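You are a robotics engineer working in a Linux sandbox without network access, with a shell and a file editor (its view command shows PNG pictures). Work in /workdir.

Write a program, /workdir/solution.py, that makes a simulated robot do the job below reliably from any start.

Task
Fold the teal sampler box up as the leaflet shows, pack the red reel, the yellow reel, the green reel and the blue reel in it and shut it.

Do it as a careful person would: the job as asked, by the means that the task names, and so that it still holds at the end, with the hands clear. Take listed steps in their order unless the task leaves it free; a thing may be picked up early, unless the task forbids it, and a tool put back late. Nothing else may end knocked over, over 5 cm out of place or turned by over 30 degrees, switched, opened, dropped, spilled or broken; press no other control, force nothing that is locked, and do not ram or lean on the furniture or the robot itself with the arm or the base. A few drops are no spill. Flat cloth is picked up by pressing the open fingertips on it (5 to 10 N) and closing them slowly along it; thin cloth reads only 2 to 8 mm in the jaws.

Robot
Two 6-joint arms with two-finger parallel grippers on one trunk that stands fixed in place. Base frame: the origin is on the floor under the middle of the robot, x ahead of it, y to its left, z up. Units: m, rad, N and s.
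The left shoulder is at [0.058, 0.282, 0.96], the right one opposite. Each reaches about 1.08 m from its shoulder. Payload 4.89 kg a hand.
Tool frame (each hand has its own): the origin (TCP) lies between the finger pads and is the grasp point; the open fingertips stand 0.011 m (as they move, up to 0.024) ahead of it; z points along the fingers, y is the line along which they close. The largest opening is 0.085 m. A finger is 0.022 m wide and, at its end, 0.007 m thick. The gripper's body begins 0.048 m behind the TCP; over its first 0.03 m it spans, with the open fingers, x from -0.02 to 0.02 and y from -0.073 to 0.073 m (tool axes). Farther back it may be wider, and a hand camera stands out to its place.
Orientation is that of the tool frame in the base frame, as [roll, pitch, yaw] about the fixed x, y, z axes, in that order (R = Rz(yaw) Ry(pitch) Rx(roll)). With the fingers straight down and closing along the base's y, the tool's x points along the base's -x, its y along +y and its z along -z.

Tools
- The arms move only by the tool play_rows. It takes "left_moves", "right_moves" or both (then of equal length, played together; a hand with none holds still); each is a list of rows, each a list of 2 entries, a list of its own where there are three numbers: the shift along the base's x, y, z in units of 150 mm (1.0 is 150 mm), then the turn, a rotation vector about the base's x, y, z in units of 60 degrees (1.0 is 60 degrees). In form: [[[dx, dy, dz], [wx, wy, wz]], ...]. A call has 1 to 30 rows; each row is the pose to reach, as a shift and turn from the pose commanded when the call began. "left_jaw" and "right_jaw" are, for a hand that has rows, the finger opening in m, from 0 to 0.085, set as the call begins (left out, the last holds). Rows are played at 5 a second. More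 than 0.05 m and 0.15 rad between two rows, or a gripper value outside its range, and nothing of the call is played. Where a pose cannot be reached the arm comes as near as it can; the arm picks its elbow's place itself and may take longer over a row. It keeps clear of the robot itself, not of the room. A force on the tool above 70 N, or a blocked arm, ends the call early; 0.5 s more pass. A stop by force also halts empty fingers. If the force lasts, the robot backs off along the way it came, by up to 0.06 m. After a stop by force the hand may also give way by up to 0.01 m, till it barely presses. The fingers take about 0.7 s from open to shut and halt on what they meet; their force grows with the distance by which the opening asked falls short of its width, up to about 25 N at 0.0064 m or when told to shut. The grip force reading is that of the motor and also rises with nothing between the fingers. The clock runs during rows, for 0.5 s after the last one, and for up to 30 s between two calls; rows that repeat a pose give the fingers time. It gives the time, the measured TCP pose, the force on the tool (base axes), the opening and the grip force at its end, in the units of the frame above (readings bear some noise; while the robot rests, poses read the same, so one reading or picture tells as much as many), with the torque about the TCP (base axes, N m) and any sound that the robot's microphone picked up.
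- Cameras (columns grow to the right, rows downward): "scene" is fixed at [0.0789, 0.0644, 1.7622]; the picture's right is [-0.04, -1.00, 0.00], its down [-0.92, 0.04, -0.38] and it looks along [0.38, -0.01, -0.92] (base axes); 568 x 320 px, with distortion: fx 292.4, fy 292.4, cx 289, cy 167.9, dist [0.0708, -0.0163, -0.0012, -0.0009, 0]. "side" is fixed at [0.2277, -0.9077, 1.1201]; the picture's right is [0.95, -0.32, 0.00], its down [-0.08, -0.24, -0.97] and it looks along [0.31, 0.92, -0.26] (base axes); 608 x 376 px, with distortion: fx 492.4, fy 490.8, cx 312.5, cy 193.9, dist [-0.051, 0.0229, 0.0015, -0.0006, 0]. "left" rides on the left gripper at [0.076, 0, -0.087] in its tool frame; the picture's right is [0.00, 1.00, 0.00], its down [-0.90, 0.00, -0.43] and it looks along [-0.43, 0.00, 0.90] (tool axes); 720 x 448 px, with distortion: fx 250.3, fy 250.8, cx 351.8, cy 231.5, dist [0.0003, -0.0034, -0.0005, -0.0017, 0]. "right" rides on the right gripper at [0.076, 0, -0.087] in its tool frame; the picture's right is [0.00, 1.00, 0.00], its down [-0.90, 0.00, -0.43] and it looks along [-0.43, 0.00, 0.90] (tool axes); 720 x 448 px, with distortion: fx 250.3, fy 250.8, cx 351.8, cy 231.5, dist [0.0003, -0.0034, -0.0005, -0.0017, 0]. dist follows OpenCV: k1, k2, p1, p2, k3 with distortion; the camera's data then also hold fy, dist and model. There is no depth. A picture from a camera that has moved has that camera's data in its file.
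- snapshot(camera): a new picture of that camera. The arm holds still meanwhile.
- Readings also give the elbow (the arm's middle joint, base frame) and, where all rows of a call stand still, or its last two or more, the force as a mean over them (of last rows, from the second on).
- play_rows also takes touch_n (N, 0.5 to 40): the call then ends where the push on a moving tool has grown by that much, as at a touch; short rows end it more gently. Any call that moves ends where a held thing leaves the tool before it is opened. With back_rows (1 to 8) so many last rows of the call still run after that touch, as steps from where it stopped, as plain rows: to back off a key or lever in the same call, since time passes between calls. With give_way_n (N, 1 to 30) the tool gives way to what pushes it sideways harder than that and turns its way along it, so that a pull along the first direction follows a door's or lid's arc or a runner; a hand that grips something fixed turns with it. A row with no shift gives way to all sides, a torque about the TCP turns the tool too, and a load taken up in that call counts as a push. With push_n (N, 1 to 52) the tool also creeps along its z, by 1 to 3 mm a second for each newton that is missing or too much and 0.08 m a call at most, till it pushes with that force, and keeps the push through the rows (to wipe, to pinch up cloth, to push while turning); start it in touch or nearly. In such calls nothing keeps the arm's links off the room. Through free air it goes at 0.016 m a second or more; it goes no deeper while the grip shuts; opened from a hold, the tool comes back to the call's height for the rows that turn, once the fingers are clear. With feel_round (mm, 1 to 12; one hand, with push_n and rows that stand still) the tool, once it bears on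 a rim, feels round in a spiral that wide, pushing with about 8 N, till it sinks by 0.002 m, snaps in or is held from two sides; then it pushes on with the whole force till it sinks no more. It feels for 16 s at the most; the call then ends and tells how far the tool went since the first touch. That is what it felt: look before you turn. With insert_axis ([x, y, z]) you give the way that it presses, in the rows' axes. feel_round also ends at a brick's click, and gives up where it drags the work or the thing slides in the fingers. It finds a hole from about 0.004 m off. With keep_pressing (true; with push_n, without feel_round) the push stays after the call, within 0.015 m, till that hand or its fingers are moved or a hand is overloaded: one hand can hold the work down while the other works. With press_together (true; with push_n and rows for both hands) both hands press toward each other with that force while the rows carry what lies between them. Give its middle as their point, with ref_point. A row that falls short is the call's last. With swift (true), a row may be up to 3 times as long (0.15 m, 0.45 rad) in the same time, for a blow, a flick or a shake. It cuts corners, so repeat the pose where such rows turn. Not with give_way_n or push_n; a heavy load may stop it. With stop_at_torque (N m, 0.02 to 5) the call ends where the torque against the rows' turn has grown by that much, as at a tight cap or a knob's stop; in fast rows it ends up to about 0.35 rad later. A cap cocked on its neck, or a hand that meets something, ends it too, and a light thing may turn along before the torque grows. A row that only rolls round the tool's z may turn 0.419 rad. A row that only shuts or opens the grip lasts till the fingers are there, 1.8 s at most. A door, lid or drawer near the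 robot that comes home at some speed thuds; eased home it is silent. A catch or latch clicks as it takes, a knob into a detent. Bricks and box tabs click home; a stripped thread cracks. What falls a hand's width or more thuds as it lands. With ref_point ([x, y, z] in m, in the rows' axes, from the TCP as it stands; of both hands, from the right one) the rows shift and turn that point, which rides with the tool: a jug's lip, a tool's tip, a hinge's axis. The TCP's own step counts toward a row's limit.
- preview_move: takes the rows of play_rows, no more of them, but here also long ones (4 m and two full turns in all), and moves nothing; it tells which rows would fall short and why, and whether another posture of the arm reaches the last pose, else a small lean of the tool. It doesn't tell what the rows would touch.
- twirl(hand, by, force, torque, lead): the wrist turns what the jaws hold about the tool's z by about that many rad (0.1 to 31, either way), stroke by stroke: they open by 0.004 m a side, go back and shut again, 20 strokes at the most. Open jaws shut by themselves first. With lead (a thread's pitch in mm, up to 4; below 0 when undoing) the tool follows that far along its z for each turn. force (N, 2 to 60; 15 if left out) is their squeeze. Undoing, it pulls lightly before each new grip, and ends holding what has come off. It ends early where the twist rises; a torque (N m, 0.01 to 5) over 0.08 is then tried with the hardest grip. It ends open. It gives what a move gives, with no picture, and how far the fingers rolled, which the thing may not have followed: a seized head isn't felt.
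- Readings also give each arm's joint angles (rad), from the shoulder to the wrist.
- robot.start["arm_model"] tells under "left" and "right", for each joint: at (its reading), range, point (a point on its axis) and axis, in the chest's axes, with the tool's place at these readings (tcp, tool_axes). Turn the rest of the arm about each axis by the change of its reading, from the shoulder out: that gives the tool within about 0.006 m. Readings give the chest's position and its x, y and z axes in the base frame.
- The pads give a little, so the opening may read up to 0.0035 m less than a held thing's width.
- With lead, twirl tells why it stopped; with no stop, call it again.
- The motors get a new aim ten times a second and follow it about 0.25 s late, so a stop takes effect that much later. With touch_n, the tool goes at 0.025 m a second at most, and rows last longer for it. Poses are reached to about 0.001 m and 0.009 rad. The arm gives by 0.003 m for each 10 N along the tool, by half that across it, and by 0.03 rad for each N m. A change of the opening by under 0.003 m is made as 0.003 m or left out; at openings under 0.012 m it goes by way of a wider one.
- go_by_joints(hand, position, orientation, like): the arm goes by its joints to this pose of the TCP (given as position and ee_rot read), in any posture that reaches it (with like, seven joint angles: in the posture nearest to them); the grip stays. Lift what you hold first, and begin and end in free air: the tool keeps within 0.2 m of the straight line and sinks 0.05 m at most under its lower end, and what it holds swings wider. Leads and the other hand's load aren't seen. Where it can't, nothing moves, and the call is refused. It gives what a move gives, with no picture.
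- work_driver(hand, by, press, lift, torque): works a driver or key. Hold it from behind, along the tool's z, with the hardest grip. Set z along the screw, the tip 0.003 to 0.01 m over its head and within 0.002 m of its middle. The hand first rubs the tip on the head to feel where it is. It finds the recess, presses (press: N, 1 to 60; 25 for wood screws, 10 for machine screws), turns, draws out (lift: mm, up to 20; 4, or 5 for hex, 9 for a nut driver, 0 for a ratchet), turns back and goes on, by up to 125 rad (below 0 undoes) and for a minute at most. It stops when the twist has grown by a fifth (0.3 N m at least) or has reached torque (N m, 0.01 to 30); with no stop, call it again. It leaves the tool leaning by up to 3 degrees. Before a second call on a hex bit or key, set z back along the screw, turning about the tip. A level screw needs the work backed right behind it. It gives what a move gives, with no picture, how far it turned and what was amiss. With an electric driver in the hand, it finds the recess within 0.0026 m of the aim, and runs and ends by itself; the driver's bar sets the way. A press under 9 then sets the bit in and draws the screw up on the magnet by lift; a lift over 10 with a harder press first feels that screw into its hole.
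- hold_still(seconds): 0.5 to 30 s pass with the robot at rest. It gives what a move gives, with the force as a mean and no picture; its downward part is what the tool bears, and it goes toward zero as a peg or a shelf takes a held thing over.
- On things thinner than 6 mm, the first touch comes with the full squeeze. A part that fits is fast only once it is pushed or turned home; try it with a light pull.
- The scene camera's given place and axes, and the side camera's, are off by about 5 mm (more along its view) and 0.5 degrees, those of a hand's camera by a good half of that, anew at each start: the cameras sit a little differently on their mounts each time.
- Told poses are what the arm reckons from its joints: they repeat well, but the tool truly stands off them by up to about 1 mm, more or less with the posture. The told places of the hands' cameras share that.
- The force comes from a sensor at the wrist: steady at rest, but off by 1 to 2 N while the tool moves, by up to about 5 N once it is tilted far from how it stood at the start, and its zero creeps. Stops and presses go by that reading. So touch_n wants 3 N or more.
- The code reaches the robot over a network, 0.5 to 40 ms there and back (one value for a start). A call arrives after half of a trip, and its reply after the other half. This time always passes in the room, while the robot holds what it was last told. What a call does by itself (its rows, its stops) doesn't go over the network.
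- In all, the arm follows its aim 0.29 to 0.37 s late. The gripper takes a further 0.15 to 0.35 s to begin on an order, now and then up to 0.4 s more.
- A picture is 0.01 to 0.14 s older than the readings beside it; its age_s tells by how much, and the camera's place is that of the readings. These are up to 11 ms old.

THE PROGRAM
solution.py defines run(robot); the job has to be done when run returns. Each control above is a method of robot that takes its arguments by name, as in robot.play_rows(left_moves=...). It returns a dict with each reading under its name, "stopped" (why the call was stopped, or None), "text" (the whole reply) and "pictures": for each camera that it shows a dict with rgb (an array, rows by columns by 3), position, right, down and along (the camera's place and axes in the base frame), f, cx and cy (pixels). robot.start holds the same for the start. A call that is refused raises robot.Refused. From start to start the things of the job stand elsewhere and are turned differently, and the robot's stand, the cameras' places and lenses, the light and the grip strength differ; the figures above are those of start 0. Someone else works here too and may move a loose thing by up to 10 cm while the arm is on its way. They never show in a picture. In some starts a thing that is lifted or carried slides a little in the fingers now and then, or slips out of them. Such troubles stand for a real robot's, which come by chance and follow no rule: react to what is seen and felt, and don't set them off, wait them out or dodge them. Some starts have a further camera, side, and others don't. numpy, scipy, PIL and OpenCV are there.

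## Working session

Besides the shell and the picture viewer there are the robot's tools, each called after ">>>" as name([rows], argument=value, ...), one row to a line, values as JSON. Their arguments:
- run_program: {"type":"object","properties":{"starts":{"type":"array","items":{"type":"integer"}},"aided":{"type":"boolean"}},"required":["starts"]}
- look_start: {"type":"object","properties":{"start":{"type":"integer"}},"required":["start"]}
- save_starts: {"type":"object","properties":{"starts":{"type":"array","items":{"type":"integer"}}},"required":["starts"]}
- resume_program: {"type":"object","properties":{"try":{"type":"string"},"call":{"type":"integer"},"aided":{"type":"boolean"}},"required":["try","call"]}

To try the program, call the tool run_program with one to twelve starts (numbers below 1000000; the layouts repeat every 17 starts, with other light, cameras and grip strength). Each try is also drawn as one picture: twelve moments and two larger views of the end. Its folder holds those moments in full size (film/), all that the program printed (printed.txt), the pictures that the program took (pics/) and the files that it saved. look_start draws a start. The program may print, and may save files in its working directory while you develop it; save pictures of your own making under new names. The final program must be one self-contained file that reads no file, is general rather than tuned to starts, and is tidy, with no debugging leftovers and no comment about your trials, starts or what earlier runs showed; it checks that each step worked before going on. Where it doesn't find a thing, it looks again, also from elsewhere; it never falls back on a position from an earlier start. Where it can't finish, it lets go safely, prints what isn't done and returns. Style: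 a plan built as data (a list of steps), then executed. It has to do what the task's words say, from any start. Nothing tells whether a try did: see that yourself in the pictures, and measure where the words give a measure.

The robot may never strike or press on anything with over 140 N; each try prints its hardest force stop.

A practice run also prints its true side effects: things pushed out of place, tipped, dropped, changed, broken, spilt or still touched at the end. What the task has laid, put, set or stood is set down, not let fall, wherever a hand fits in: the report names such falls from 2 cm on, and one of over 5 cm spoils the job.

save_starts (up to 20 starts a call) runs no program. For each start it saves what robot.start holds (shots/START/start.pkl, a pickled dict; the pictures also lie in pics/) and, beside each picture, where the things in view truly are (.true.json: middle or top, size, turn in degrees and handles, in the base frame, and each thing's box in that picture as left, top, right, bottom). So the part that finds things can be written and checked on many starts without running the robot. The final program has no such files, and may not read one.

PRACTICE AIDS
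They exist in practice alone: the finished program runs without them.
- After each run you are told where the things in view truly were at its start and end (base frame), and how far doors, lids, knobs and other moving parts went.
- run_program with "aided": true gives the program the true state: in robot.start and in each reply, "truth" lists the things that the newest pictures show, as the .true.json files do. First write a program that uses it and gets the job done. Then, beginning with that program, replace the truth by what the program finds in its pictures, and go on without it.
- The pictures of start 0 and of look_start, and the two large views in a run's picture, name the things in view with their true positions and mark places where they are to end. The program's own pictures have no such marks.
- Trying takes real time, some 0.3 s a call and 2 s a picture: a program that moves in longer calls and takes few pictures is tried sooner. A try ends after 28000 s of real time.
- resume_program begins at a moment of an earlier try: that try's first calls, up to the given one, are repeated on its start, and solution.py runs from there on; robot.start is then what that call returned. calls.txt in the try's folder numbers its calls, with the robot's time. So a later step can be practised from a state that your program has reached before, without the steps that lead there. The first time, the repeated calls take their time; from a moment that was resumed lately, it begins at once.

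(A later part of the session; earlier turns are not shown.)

View /workdir/w/m1.png

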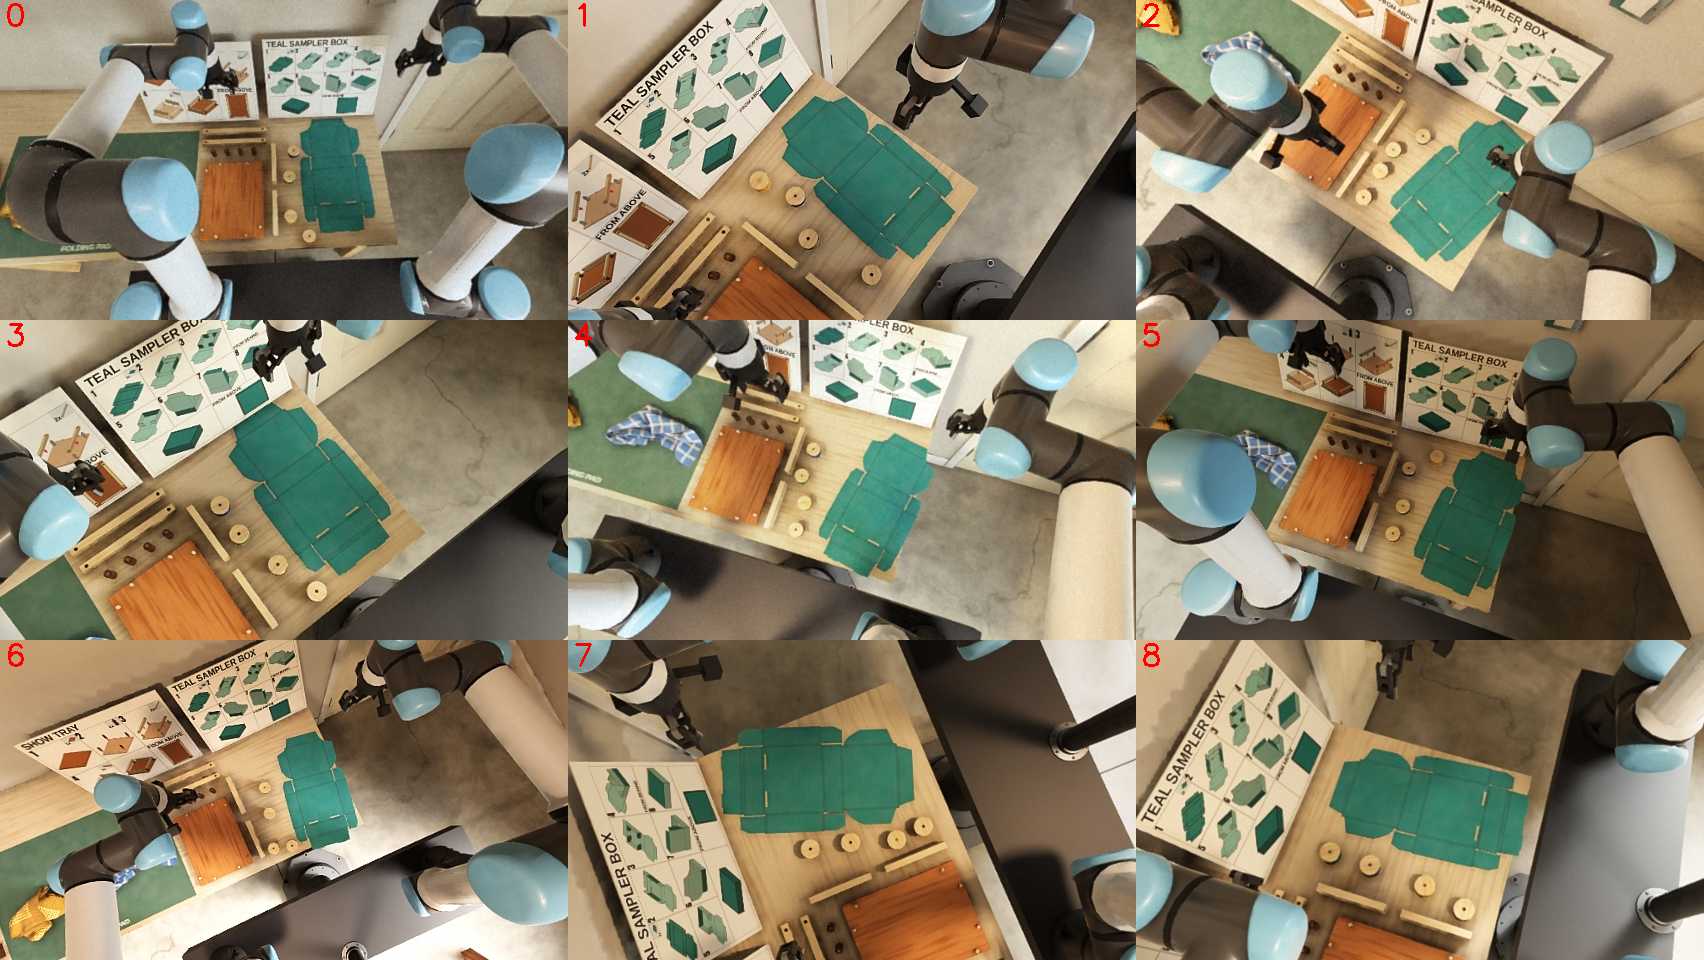

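View /workdir/w/m2.png

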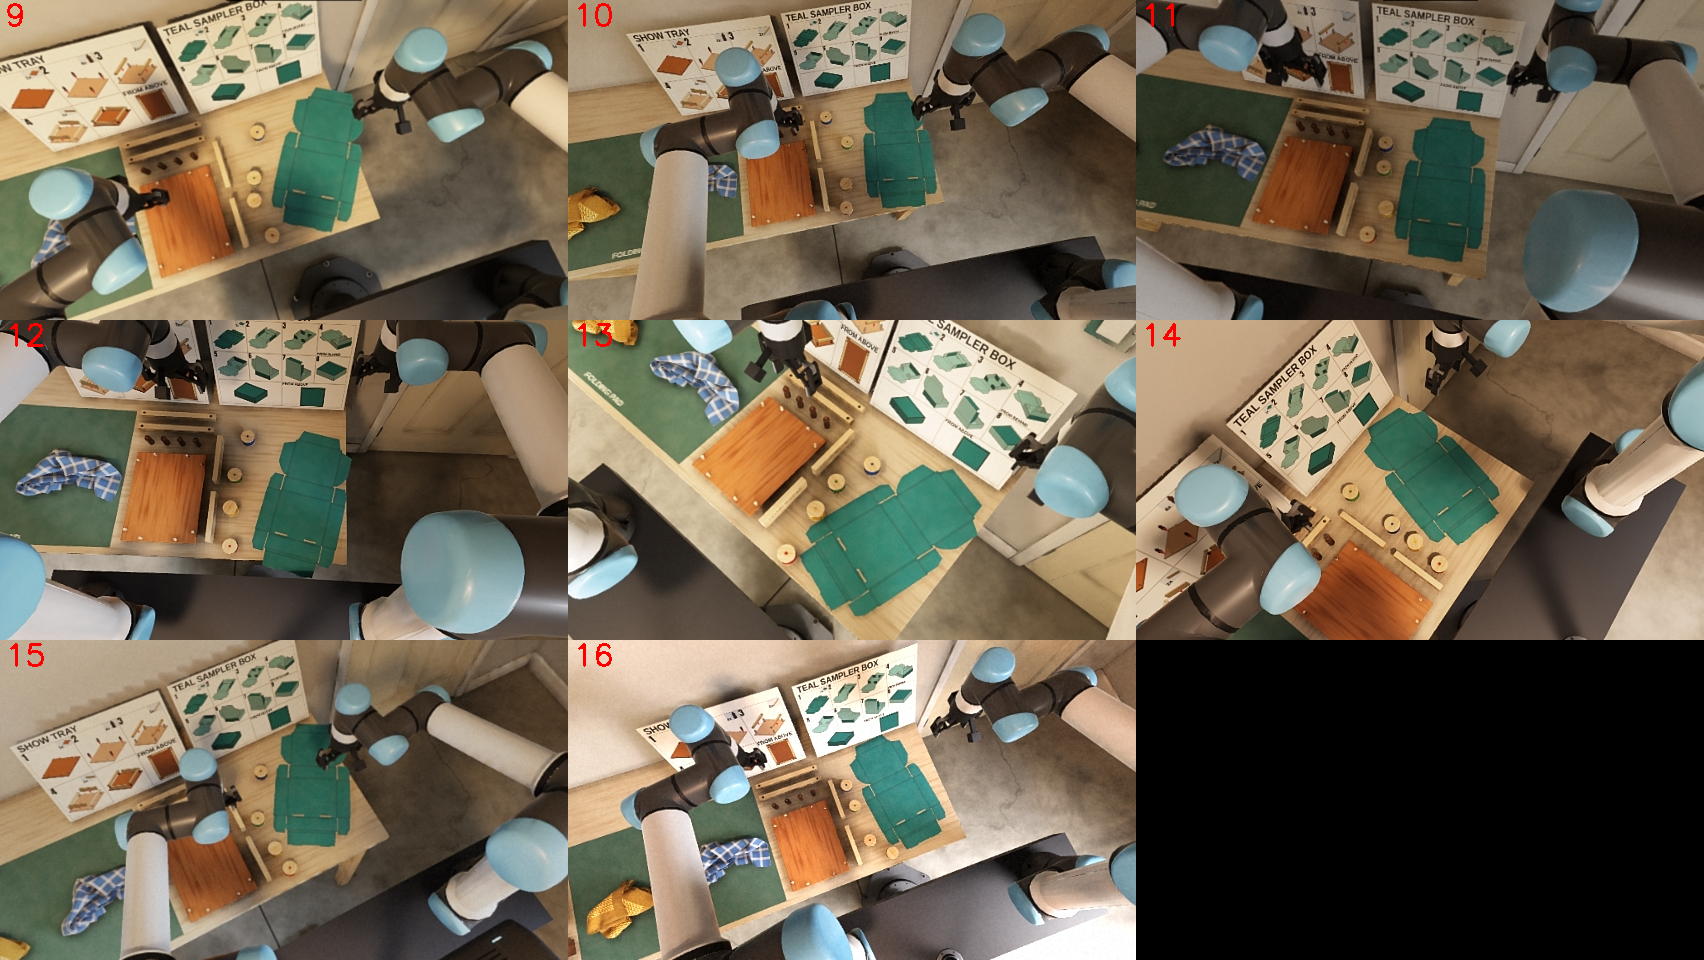

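```bash
cd /workdir; cat > solution.py <<'E'
import numpy as np, json
from scipy.spatial.transform import Rotation as Rot
def run(robot):
    st={'r':robot.start}
    cmd={h:(np.array(robot.start[h+'_position']),Rot.from_euler('xyz',robot.start[h+'_ee_rot'])) for h in ('left','right')}
    def move(h,p,R,jaw=None):
        p0,R0=cmd[h]; d=np.array(p)-p0; w=(R*R0.inv()).as_rotvec()
        n=int(max(np.linalg.norm(d)/0.04,np.linalg.norm(w)/0.13))+1
        rows=[[list(d*(i+1)/n/0.15),list(w*(i+1)/n/(np.pi/3))] for i in range(n)]
        rows+= [rows[-1]]*2
        k={h+'_moves':rows}
        if jaw is not None:k[h+'_jaw']=jaw
        r=robot.play_rows(**k); cmd[h]=(np.array(p),R); print(r['text'], list(r['pictures'])); return r
    D=Rot.from_matrix([[-1,0,0],[0,1,0],[0,0,-1]])
    seen={}
    def snap(c):
        r=robot.snapshot(camera=c)
        t=r.get('truth')
        if isinstance(t,dict): t=t['things']
        for x in t or []: seen[x['name']]=x
    T=Rot.from_euler('y',-25,degrees=True)*D
    move('right',[0.60,-0.3,1.05],D)
    for y in (-0.15,0.03):
        for p in ([0.70,y,1.03],[0.67,y,0.94]):
            move('right',p,T); snap('right')
        move('right',[0.66,y,1.03],T)
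    V=Rot.from_euler('y',20,degrees=True)*D
    for p in ([0.52,-0.114,0.95],[0.60,-0.114,0.83],[0.47,-0.114,0.81],[0.37,-0.114,0.81]):
        move('right',p,V); snap('right')
    for k,v in seen.items(): print(json.dumps(v))
    print([a for a in dir(robot) if not a.startswith('_')])
E
```

```text
(no output)
```

>>> run_program(starts=[0], aided=true)

```text
start 0: the program ran to its end; ended at 21 s after 19 calls; force stops 0; side effects: none; picture: runs/002_start0/film.png
truly, at the start (base frame, m): teal sampler box middle [0.426, -0.114, 0.746], turned -88.0 degrees; red reel middle [0.243, -0.002, 0.761], turned 136.0 degrees; teal sampler box inside top [0.428, -0.114, 0.748], turned -88.0 degrees; yellow reel middle [0.314, 0.057, 0.761], turned -95.0 degrees; green reel middle [0.459, 0.056, 0.761], turned -83.0 degrees; blue reel middle [0.562, 0.034, 0.761], turned -47.0 degrees; show tray leaflet middle [0.803, 0.375, 0.884], turned -90.0 degrees; side rail middle [0.668, 0.26, 0.753], turned -90.0 degrees; side rail middle [0.62, 0.26, 0.753], turned -90.0 degrees; corner post middle [0.57, 0.285, 0.768], turned -90.0 degrees; corner post middle [0.57, 0.235, 0.768], turned -90.0 degrees; corner post middle [0.57, 0.335, 0.768], turned -90.0 degrees; light switch rocker middle [0.886, -0.25, 1.143], turned to 7.0 degrees (shut -7.0, open 7.0); corner post middle [0.57, 0.185, 0.768], turned -90.0 degrees; teal sampler box right lid wing middle [0.615, -0.203, 0.746], turned to 0.0 degrees (shut 90.0, open 0.0); end board middle [0.515, 0.11, 0.765], turned 0.0 degrees
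truly, at the end (base frame, m): teal sampler box middle [0.426, -0.114, 0.746], turned -88.0 degrees; red reel middle [0.243, -0.002, 0.761], turned 136.0 degrees; teal sampler box inside top [0.428, -0.114, 0.748], turned -88.0 degrees; yellow reel middle [0.314, 0.057, 0.761], turned -95.0 degrees; green reel middle [0.459, 0.056, 0.761], turned -83.0 degrees; blue reel middle [0.562, 0.034, 0.761], turned -47.0 degrees; teal sampler box front wall middle [0.332, -0.117, 0.746], turned to -0.0 degrees (shut 90.0, open 0.0); teal sampler box wall top middle [0.306, -0.117, 0.746], turned to -0.0 degrees (shut 90.0, open 0.0); teal sampler box inner wall middle [0.28, -0.118, 0.746], turned to 0.0 degrees (shut 90.0, open 0.0); teal sampler box left front ear middle [0.327, -0.013, 0.746], turned to -0.0 degrees (shut 90.0, open 0.0); teal sampler box right front ear middle [0.332, -0.221, 0.746], turned to -0.0 degrees (shut 90.0, open 0.0); teal sampler box left side middle [0.423, -0.01, 0.746], turned to 0.0 degrees (shut 90.0, open 0.0); teal sampler box right side middle [0.429, -0.218, 0.746], turned to 0.0 degrees (shut 90.0, open 0.0); teal sampler box back wall middle [0.52, -0.112, 0.746], turned to -0.0 degrees (shut 90.0, open 0.0); teal sampler box left back ear middle [0.517, -0.008, 0.746], turned to 0.0 degrees (shut 90.0, open 0.0); teal sampler box right back ear middle [0.522, -0.216, 0.746], turned to 0.0 degrees (shut 90.0, open 0.0)
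truly, parts that move: light switch rocker turns from -7 (shut) to 7 (open) degrees: 7 at the start, 7 to 7 on the way, 7 at the end; teal sampler box right lid wing turns from 90 (shut) to 0 (open) degrees: 0 at the start, 0 to 0 on the way, 0 at the end; teal sampler box lid flap turns from 90 (shut) to 0 (open) degrees: 0 at the start, 0 to 0 on the way, 0 at the end; teal sampler box lid turns from 90 (shut) to 0 (open) degrees: 0 at the start, 0 to 0 on the way, 0 at the end; teal sampler box left lid wing turns from 90 (shut) to 0 (open) degrees: 0 at the start, 0 to 0 on the way, 0 at the end; teal sampler box back wall turns from 90 (shut) to 0 (open) degrees: -0 at the start, -0 to -0 on the way, -0 at the end; teal sampler box right back ear turns from 90 (shut) to 0 (open) degrees: 0 at the start, 0 to 0 on the way, 0 at the end; teal sampler box left back ear turns from 90 (shut) to 0 (open) degrees: 0 at the start, 0 to 0 on the way, 0 at the end
n": [90.0, 0.0]}
{"name": "teal sampler box left lid wing", "centre": [0.61, -0.015, 0.746], "handles": [[0.619, -0.003, 0.746]], "moves": "turns", "axis": [1.0, 0.03, 0.0], "pivot": [0.607, -0.032, 0.746], "now": 0.0, "shut_open": [90.0, 0.0]}
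{"name": "end board", "centre": [0.515, 0.11, 0.765], "size": [0.15, 0.015, 0.04], "yaw": 0.0, "tilt": 0, "foot_top_z": [0.745, 0.785]}
{"name": "teal sampler box back wall", "centre": [0.52, -0.112, 0.746], "moves": "turns", "axis": [0.03, -1.0, 0.0], "pivot": [0.498, -0.112, 0.746], "now": -0.0, "shut_open": [90.0, 0.0]}
{"name": "teal sampler box right back ear", "centre": [0.522, -0.216, 0.746], "handles": [[0.541, -0.211, 0.746]], "moves": "turns", "axis": [0.03, -1.0, 0.0], "pivot": [0.497, -0.217, 0.746], "now": 0.0, "shut_open": [90.0, 0.0]}
{"name": "teal sampler box left back ear", "centre": [0.517, -0.008, 0.746], "handles": [[0.536, -0.017, 0.746]], "moves": "turns", "axis": [0.03, -1.0, 0.0], "pivot": [0.491, -0.008, 0.746], "now": 0.0, "shut_open": [90.0, 0.0]}
{"name": "teal sampler box right side", "centre": [0.429, -0.218, 0.746], "moves": "turns", "axis": [-1.0, -0.03, 0.0], "pivot": [0.428, -0.196, 0.746], "now": 0.0, "shut_open": [90.0, 0.0]}
{"name": "teal sampler box left side", "centre": [0.423, -0.01, 0.746], "moves": "turns", "axis": [1.0, 0.03, 0.0], "pivot": [0.424, -0.033, 0.746], "now": 0.0, "shut_open": [90.0, 0.0]}
{"name": "teal sampler box front wall", "centre": [0.332, -0.117, 0.746], "moves": "turns", "axis": [-0.03, 1.0, 0.0], "pivot": [0.354, -0.116, 0.746], "now": -0.0, "shut_open": [90.0, 0.0]}
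{"name": "teal sampler box wall top", "centre": [0.306, -0.117, 0.746], "moves": "turns", "axis": [-0.03, 1.0, 0.0], "pivot": [0.309, -0.117, 0.746], "now": -0.0, "shut_open": [90.0, 0.0]}
{"name": "teal sampler box inner wall", "centre": [0.28, -0.118, 0.746], "handles": [[0.266, -0.118, 0.746]], "moves": "turns", "axis": [-0.03, 1.0, 0.0], "pivot": [0.303, -0.118, 0.746], "now": 0.0, "shut_open": [90.0, 0.0]}
{"name": "teal sampler box left front ear", "centre": [0.327, -0.013, 0.746], "handles": [[0.305, -0.023, 0.746]], "moves": "turns", "axis": [-0.03, 1.0, 0.0], "pivot": [0.355, -0.011, 0.746], "now": -0.0, "shut_open": [90.0, 0.0]}
{"name": "teal sampler box right front ear", "centre": [0.332, -0.221, 0.746], "handles": [[0.31, -0.217, 0.746]], "moves": "turns", "axis": [-0.03, 1.0, 0.0], "pivot": [0.361, -0.221, 0.746], "now": -0.0, "shut_open": [90.0, 0.0]}
['Refused', 'start']
```

```bash
cd /workdir; ls -R runs/002_start0; head -40 runs/002_start0/printed.txt; grep '"name": "teal' runs/002_start0/printed.txt | head -5; cat runs/002_start0/calls.txt | cut -c1-200
```

```text
runs/002_start0:
calls.txt
film
film.png
pics
printed.txt
solution.py

runs/002_start0/film:
00_0s.png
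01_0s.png
02_6s.png
03_6s.png
04_6s.png
05_11s.png
06_11s.png
07_17s.png
08_17s.png
09_17s.png
10_21s.png
11_21s.png

runs/002_start0/pics:
000_left.json
000_left.png
000_right.json
000_right.png
000_scene.json
000_scene.png
000_side.json
000_side.png
003_right.json
003_right.png
006_right.json
006_right.png
009_right.json
009_right.png
012_right.json
012_right.png
015_right.json
015_right.png
018_right.json
018_right.png
020_right.json
020_right.png
022_right.json
022_right.png
time_s: 1.9
left_position: [0.6804, 0.2749, 0.9812]
left_ee_rot: [-3.141, 0.002, 3.138]
left_contact_force: [0.5, 0.1, -0.2]
left_mean force: [0.32, 0.16, -0.32]
left_moment: [-0.01, 0.06, 0.0]
left_opening: 0.0853
left_grip_force: 0.0
left_joint angles: [0.017, 0.37, 0.0, 1.546, 1.92, 1.573, 0.016]
left_elbow: [0.2137, 0.41, 1.356]
right_position: [0.5998, -0.3, 1.0501]
right_ee_rot: [-3.138, 0.0, -3.14]
right_contact_force: [0.3, -0.8, 0.5]
right_mean force: [-0.28, -0.58, 0.22]
right_moment: [0.12, 0.05, 0.0]
right_opening: 0.0853
right_grip_force: 0.0
right_joint angles: [-0.024, 0.129, 0.0, 1.672, 1.801, 1.574, -0.026]
right_elbow: [0.1151, -0.4139, 1.381]
right joints allow a turn about the tool's z of: [2.967, -2.967]
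chest position: [-0.0002, -0.0001, 0.96]
chest axes: [[1.0, 0.0, 0.0001], [0.0, 1.0, 0.0], [-0.0001, 0.0, 1.0]] []
time_s: 3.9
left_position: [0.6806, 0.2749, 0.9811]
left_ee_rot: [-3.141, 0.002, 3.138]
left_contact_force: [0.5, 0.1, -0.2]
left_mean force: [0.44, -0.02, -0.07]
left_moment: [-0.03, 0.05, 0.02]
left_opening: 0.0853
left_grip_force: 0.1
left_joint angles: [0.017, 0.37, 0.0, 1.546, 1.92, 1.571, 0.016]
left_elbow: [0.2137, 0.41, 1.356]
right_position: [0.7002, -0.1497, 1.03]
right_ee_rot: [-3.14, 0.436, 3.14]
right_contact_force: [1.0, -2.0, 0.7]
right_mean force: [1.21, -1.23, 1.0]
right_moment: [0.26, 0.17, 0.12]
right_opening: 0.0853
right_grip_force: 0.1
right_joint angles: [0.243, 0.325, 0.0, 1.651, 2.4, 1.674, 0.222]
{"name": "teal sampler box", "centre": [0.426, -0.114, 0.746], "size": [0.163, 0.143, 0.003], "yaw": -88.0, "tilt": 0, "foot_top_z": [0.745, 0.748]}
{"name": "teal sampler box inside", "top": [0.428, -0.114, 0.748], "size": [0.136, 0.106], "yaw": -88.0}
{"name": "teal sampler box lid flap", "centre": [0.694, -0.107, 0.746], "handles": [[0.705, -0.107, 0.746]], "moves": "turns", "axis": [0.03, -1.0, 0.0], "pivot": [0.676, -0.108, 0.746], "now": 0.0, "shut_open": [90.0, 0.0]}
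{"name": "teal sampler box lid", "centre": [0.609, -0.109, 0.746], "moves": "turns", "axis": [0.03, -1.0, 0.0], "pivot": [0.543, -0.111, 0.746], "now": 0.0, "shut_open": [90.0, 0.0]}
{"name": "teal sampler box right lid wing", "centre": [0.615, -0.203, 0.746], "handles": [[0.625, -0.215, 0.746]], "moves": "turns", "axis": [-1.0, -0.03, 0.0], "pivot": [0.611, -0.186, 0.746], "now": 0.0, "shut_open": [90.0, 0.0]}
1 1.9 s play_rows
2 3.9 s play_rows
3 4.0 s snapshot
4 5.6 s play_rows
5 5.6 s snapshot
6 7.3 s play_rows
7 9.3 s play_rows
8 9.4 s snapshot
9 11.0 s play_rows
10 11.1 s snapshot
11 12.7 s play_rows
12 15.2 s play_rows
13 15.2 s snapshot
14 17.0 s play_rows
15 17.1 s snapshot
16 18.9 s play_rows
17 18.9 s snapshot
18 20.6 s play_rows
19 20.6 s snapshot
```

```bash
cd /workdir; python3 -c "
from PIL import Image
import numpy as np
d='runs/002_start0/pics/'
L=lambda n: np.array(Image.open(d+'%03d_right.png'%n))[::-1,::-1]
Image.fromarray(np.vstack([np.hstack([L(9),L(3)]),np.hstack([L(12),L(6)])])).resize((2000,1244),Image.LANCZOS).save('w/a.png')
Image.fromarray(np.vstack([np.hstack([L(15),L(18)]),np.hstack([L(20),L(22)])])).save('w/b.png')
"
```

```text
(no output)
```

View /workdir/w/a.png

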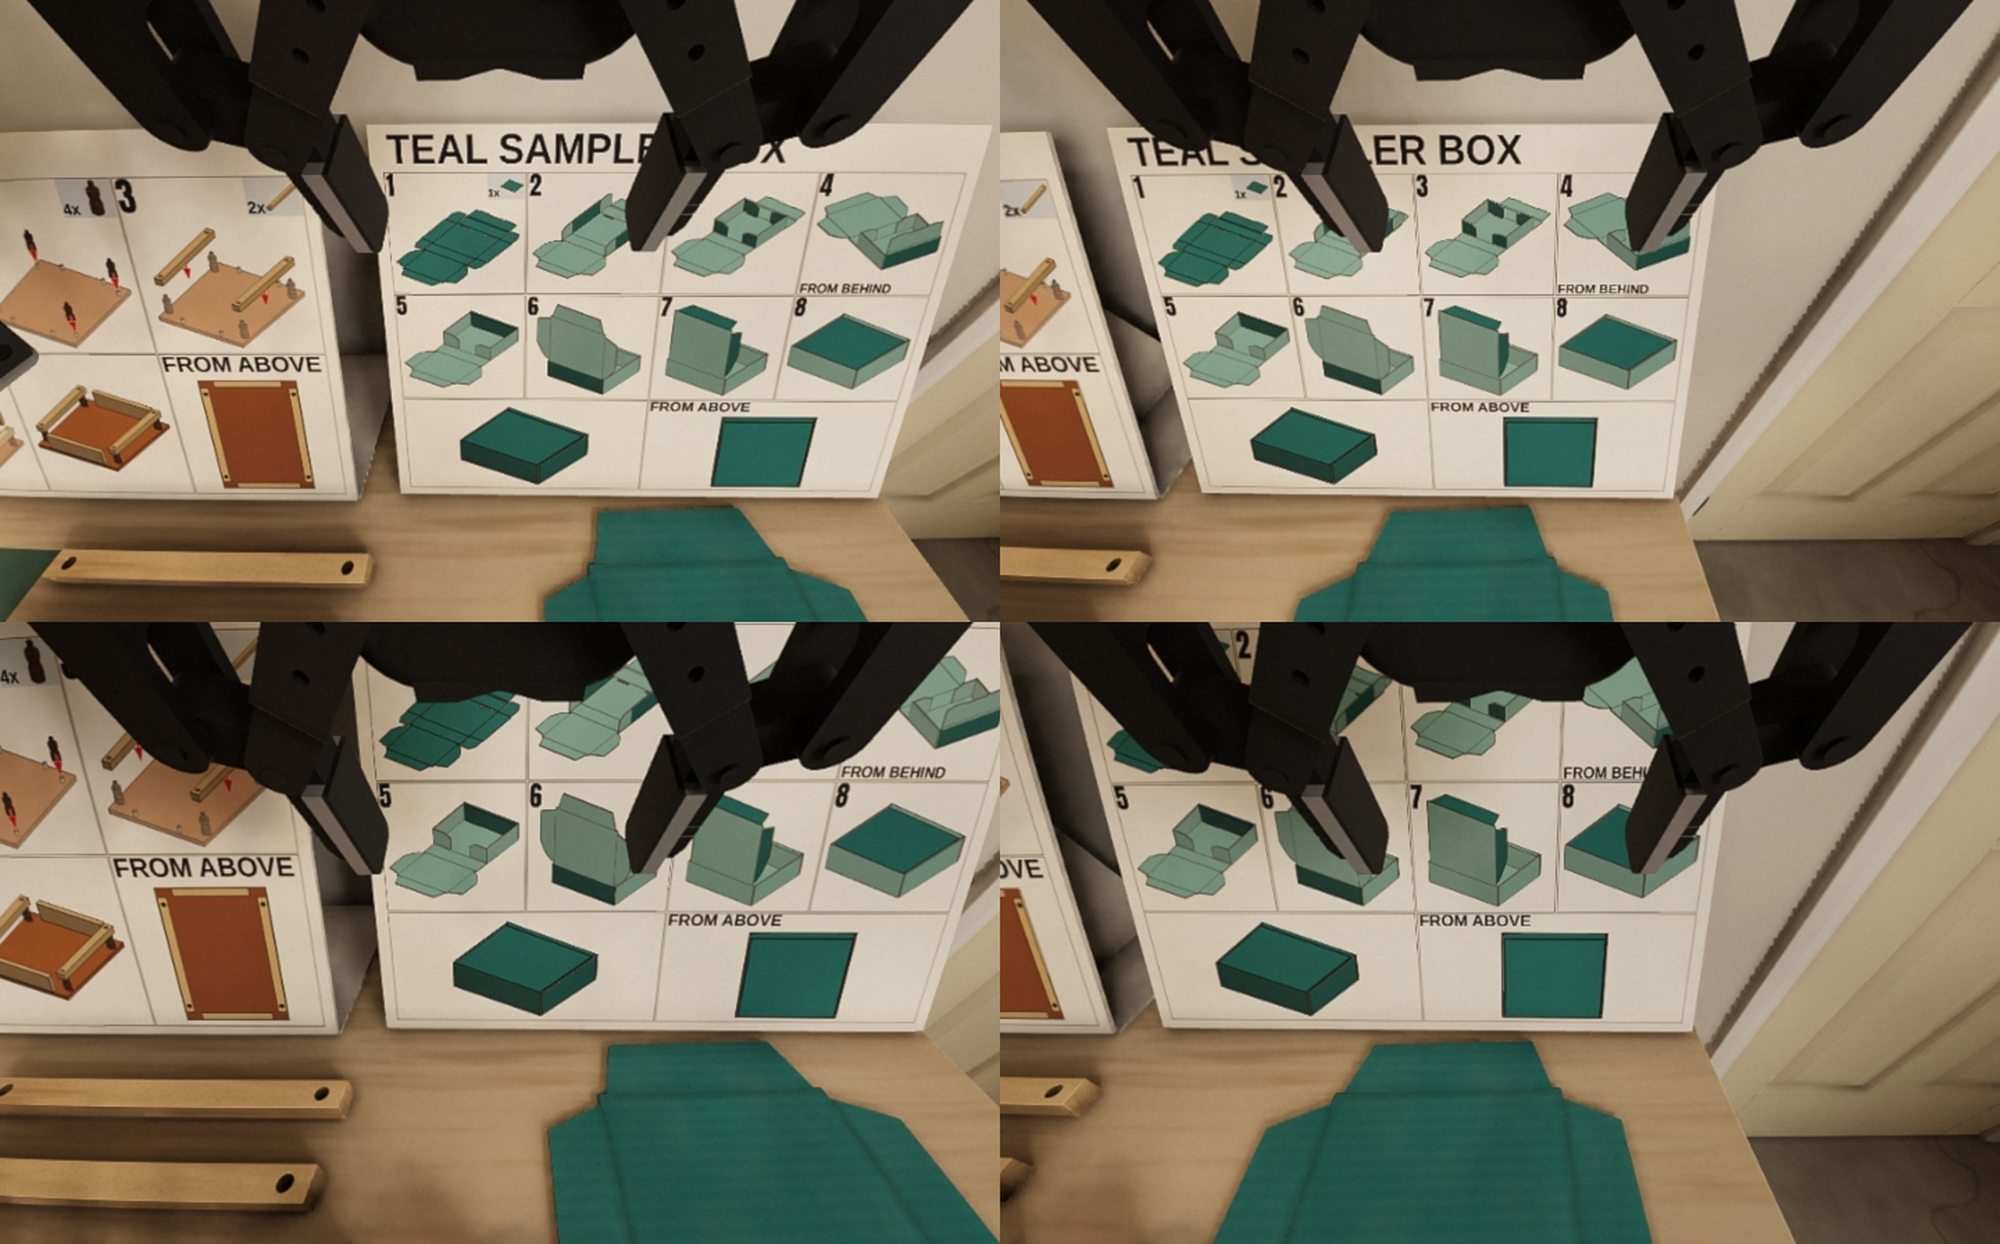

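View /workdir/w/b.png

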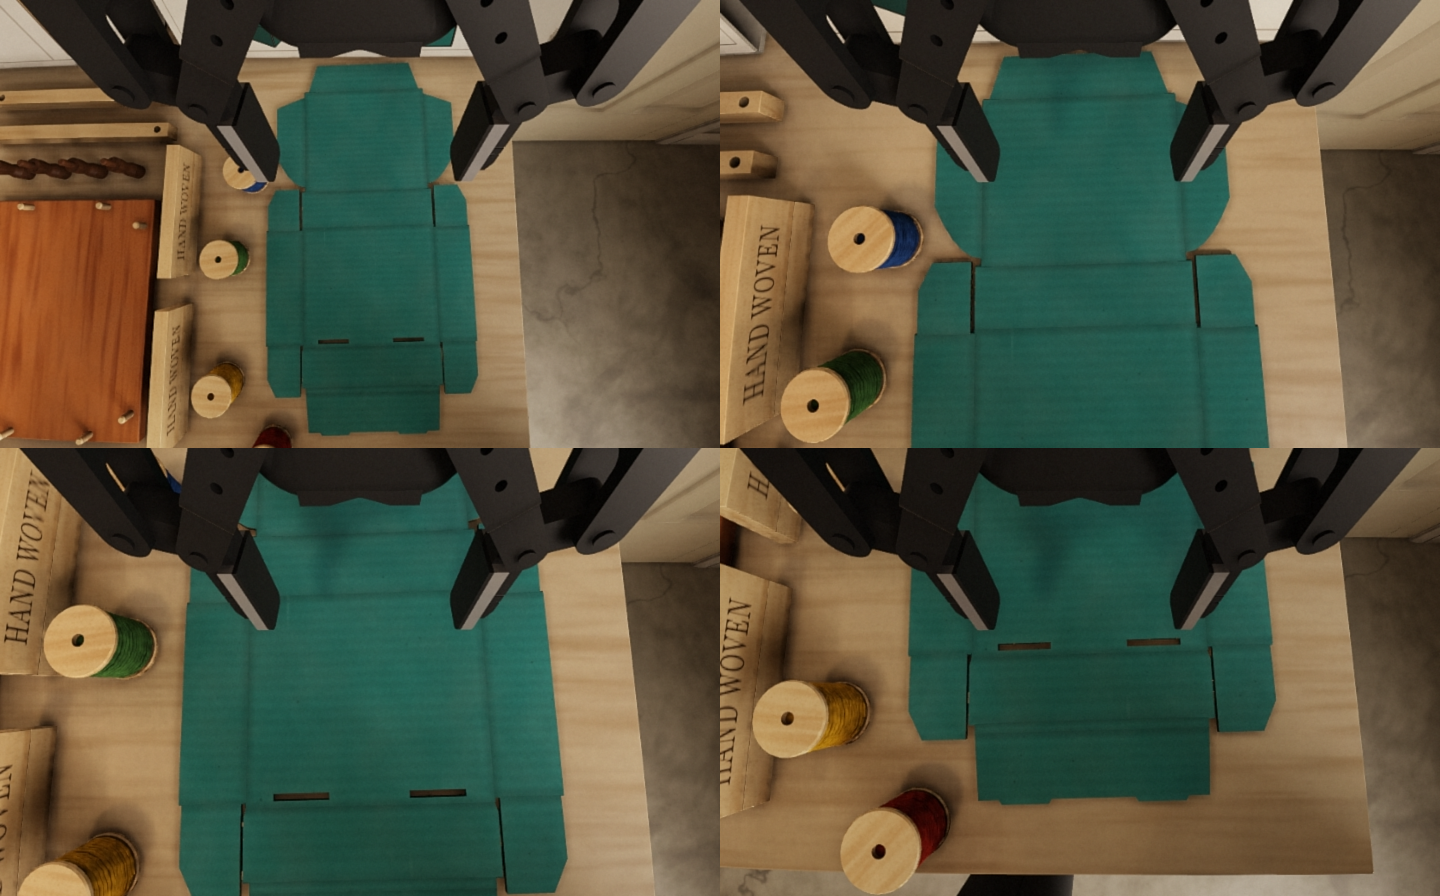

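View /workdir/runs/002_start0/film.png

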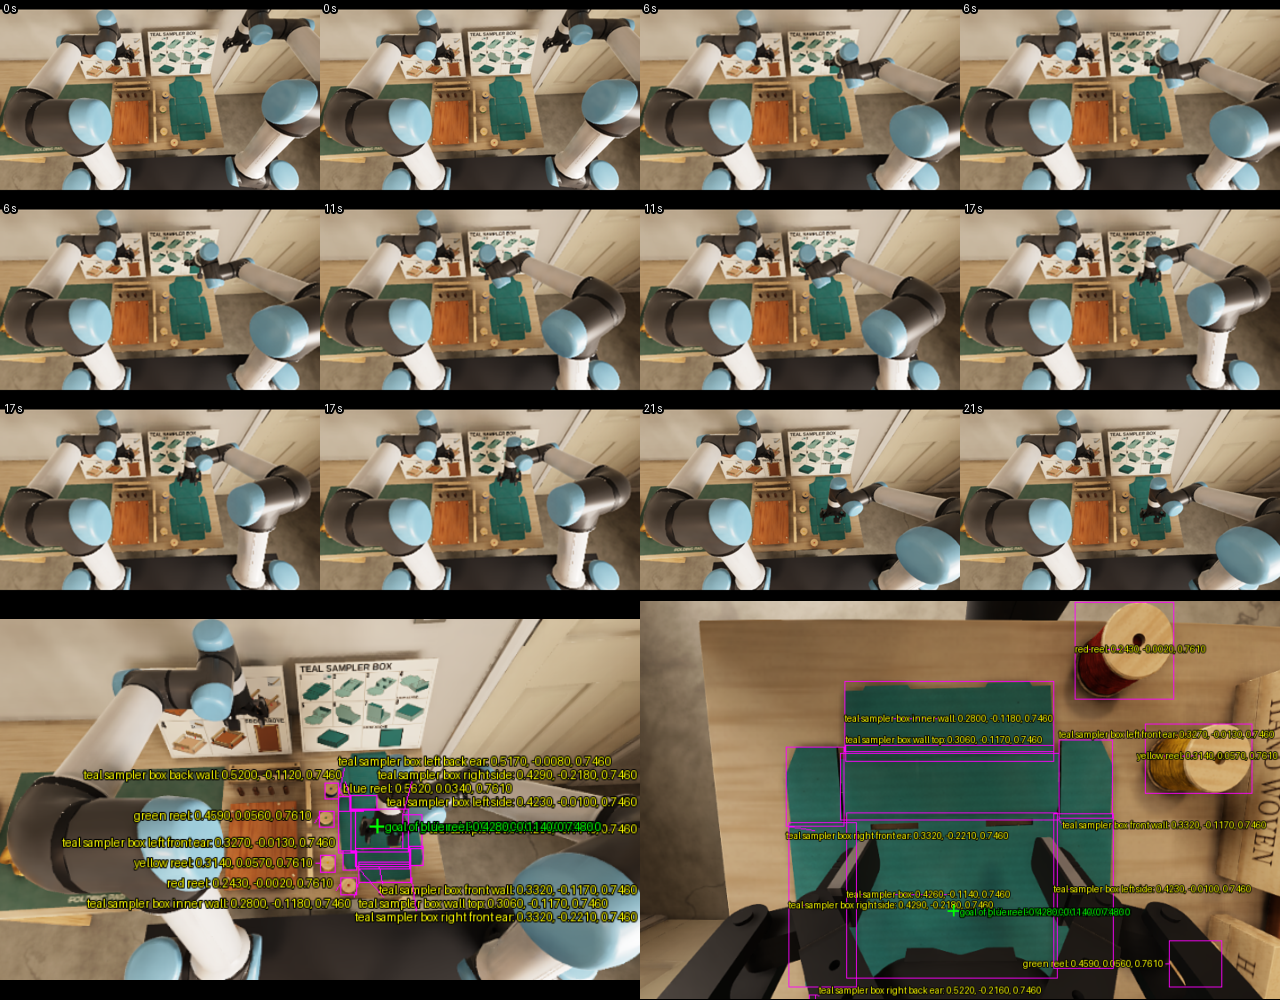

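```bash
cd /workdir; cat > w/cam.py <<'E'
import numpy as np, json, cv2
from PIL import Image
def load(path):
    c=json.load(open(path+'.json')); c['rgb']=np.array(Image.open(path+'.png').convert('RGB')); return c
def project(c,P):
    P=np.asarray(P,float)-np.array(c['position'])
    x=P@np.array(c['right']); y=P@np.array(c['down']); z=P@np.array(c['along'])
    x=x/z;y=y/z;k1,k2,p1,p2,k3=c['dist'];r=x*x+y*y;s=1+k1*r+k2*r*r+k3*r**3
    xd=x*s+2*p1*x*y+p2*(r+2*x*x); yd=y*s+p1*(r+2*y*y)+2*p2*x*y
    return np.stack([c['f']*xd+c['cx'],c['fy']*yd+c['cy']],-1)
E
cat > w/rect.py <<'E'
import sys; sys.path.insert(0,'w')
from cam import *
d='runs/002_start0/pics/'
yaw=np.radians(-88.4); X=np.array([np.cos(yaw),np.sin(yaw),0]); Y=np.array([-np.sin(yaw),np.cos(yaw),0]); O=np.array([0.426,-0.1143,0.748])
def rect(n,v0,v1,s=5):
    c=load(d+'%03d_right'%n)
    u=np.arange(-140,140,1/s); v=np.arange(v1,v0,-1/s)
    U,V=np.meshgrid(u,v); P=O+U[...,None]*X/1000+V[...,None]*Y/1000
    m=project(c,P).astype(np.float32)
    im=cv2.remap(c['rgb'],m[...,0],m[...,1],cv2.INTER_CUBIC)
    im=np.clip(im*1.4,0,255).astype(np.uint8)
    for a in range(-140,140,10):
        x=int((a+140)*s); im[::4,x]=(255,255,0); cv2.putText(im,str(a),(x,12),0,0.4,(255,255,255))
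    for a in range(v0,v1,10):
        y=int((v1-a)*s)-1; im[y,::4]=(255,255,0); cv2.putText(im,str(a),(0,y),0,0.4,(255,255,255))
    return im
Image.fromarray(rect(22,-190,-50)).save('w/a.png')
Image.fromarray(rect(18,50,300)).save('w/b.png')
im=np.array(Image.open(d+'009_right.png'))[::-1,::-1][115:360,275:700]
Image.fromarray(im).resize((425*4,245*4),Image.BICUBIC).save('w/c.png')
E
python3 w/rect.py
```

```text
(no output)
```

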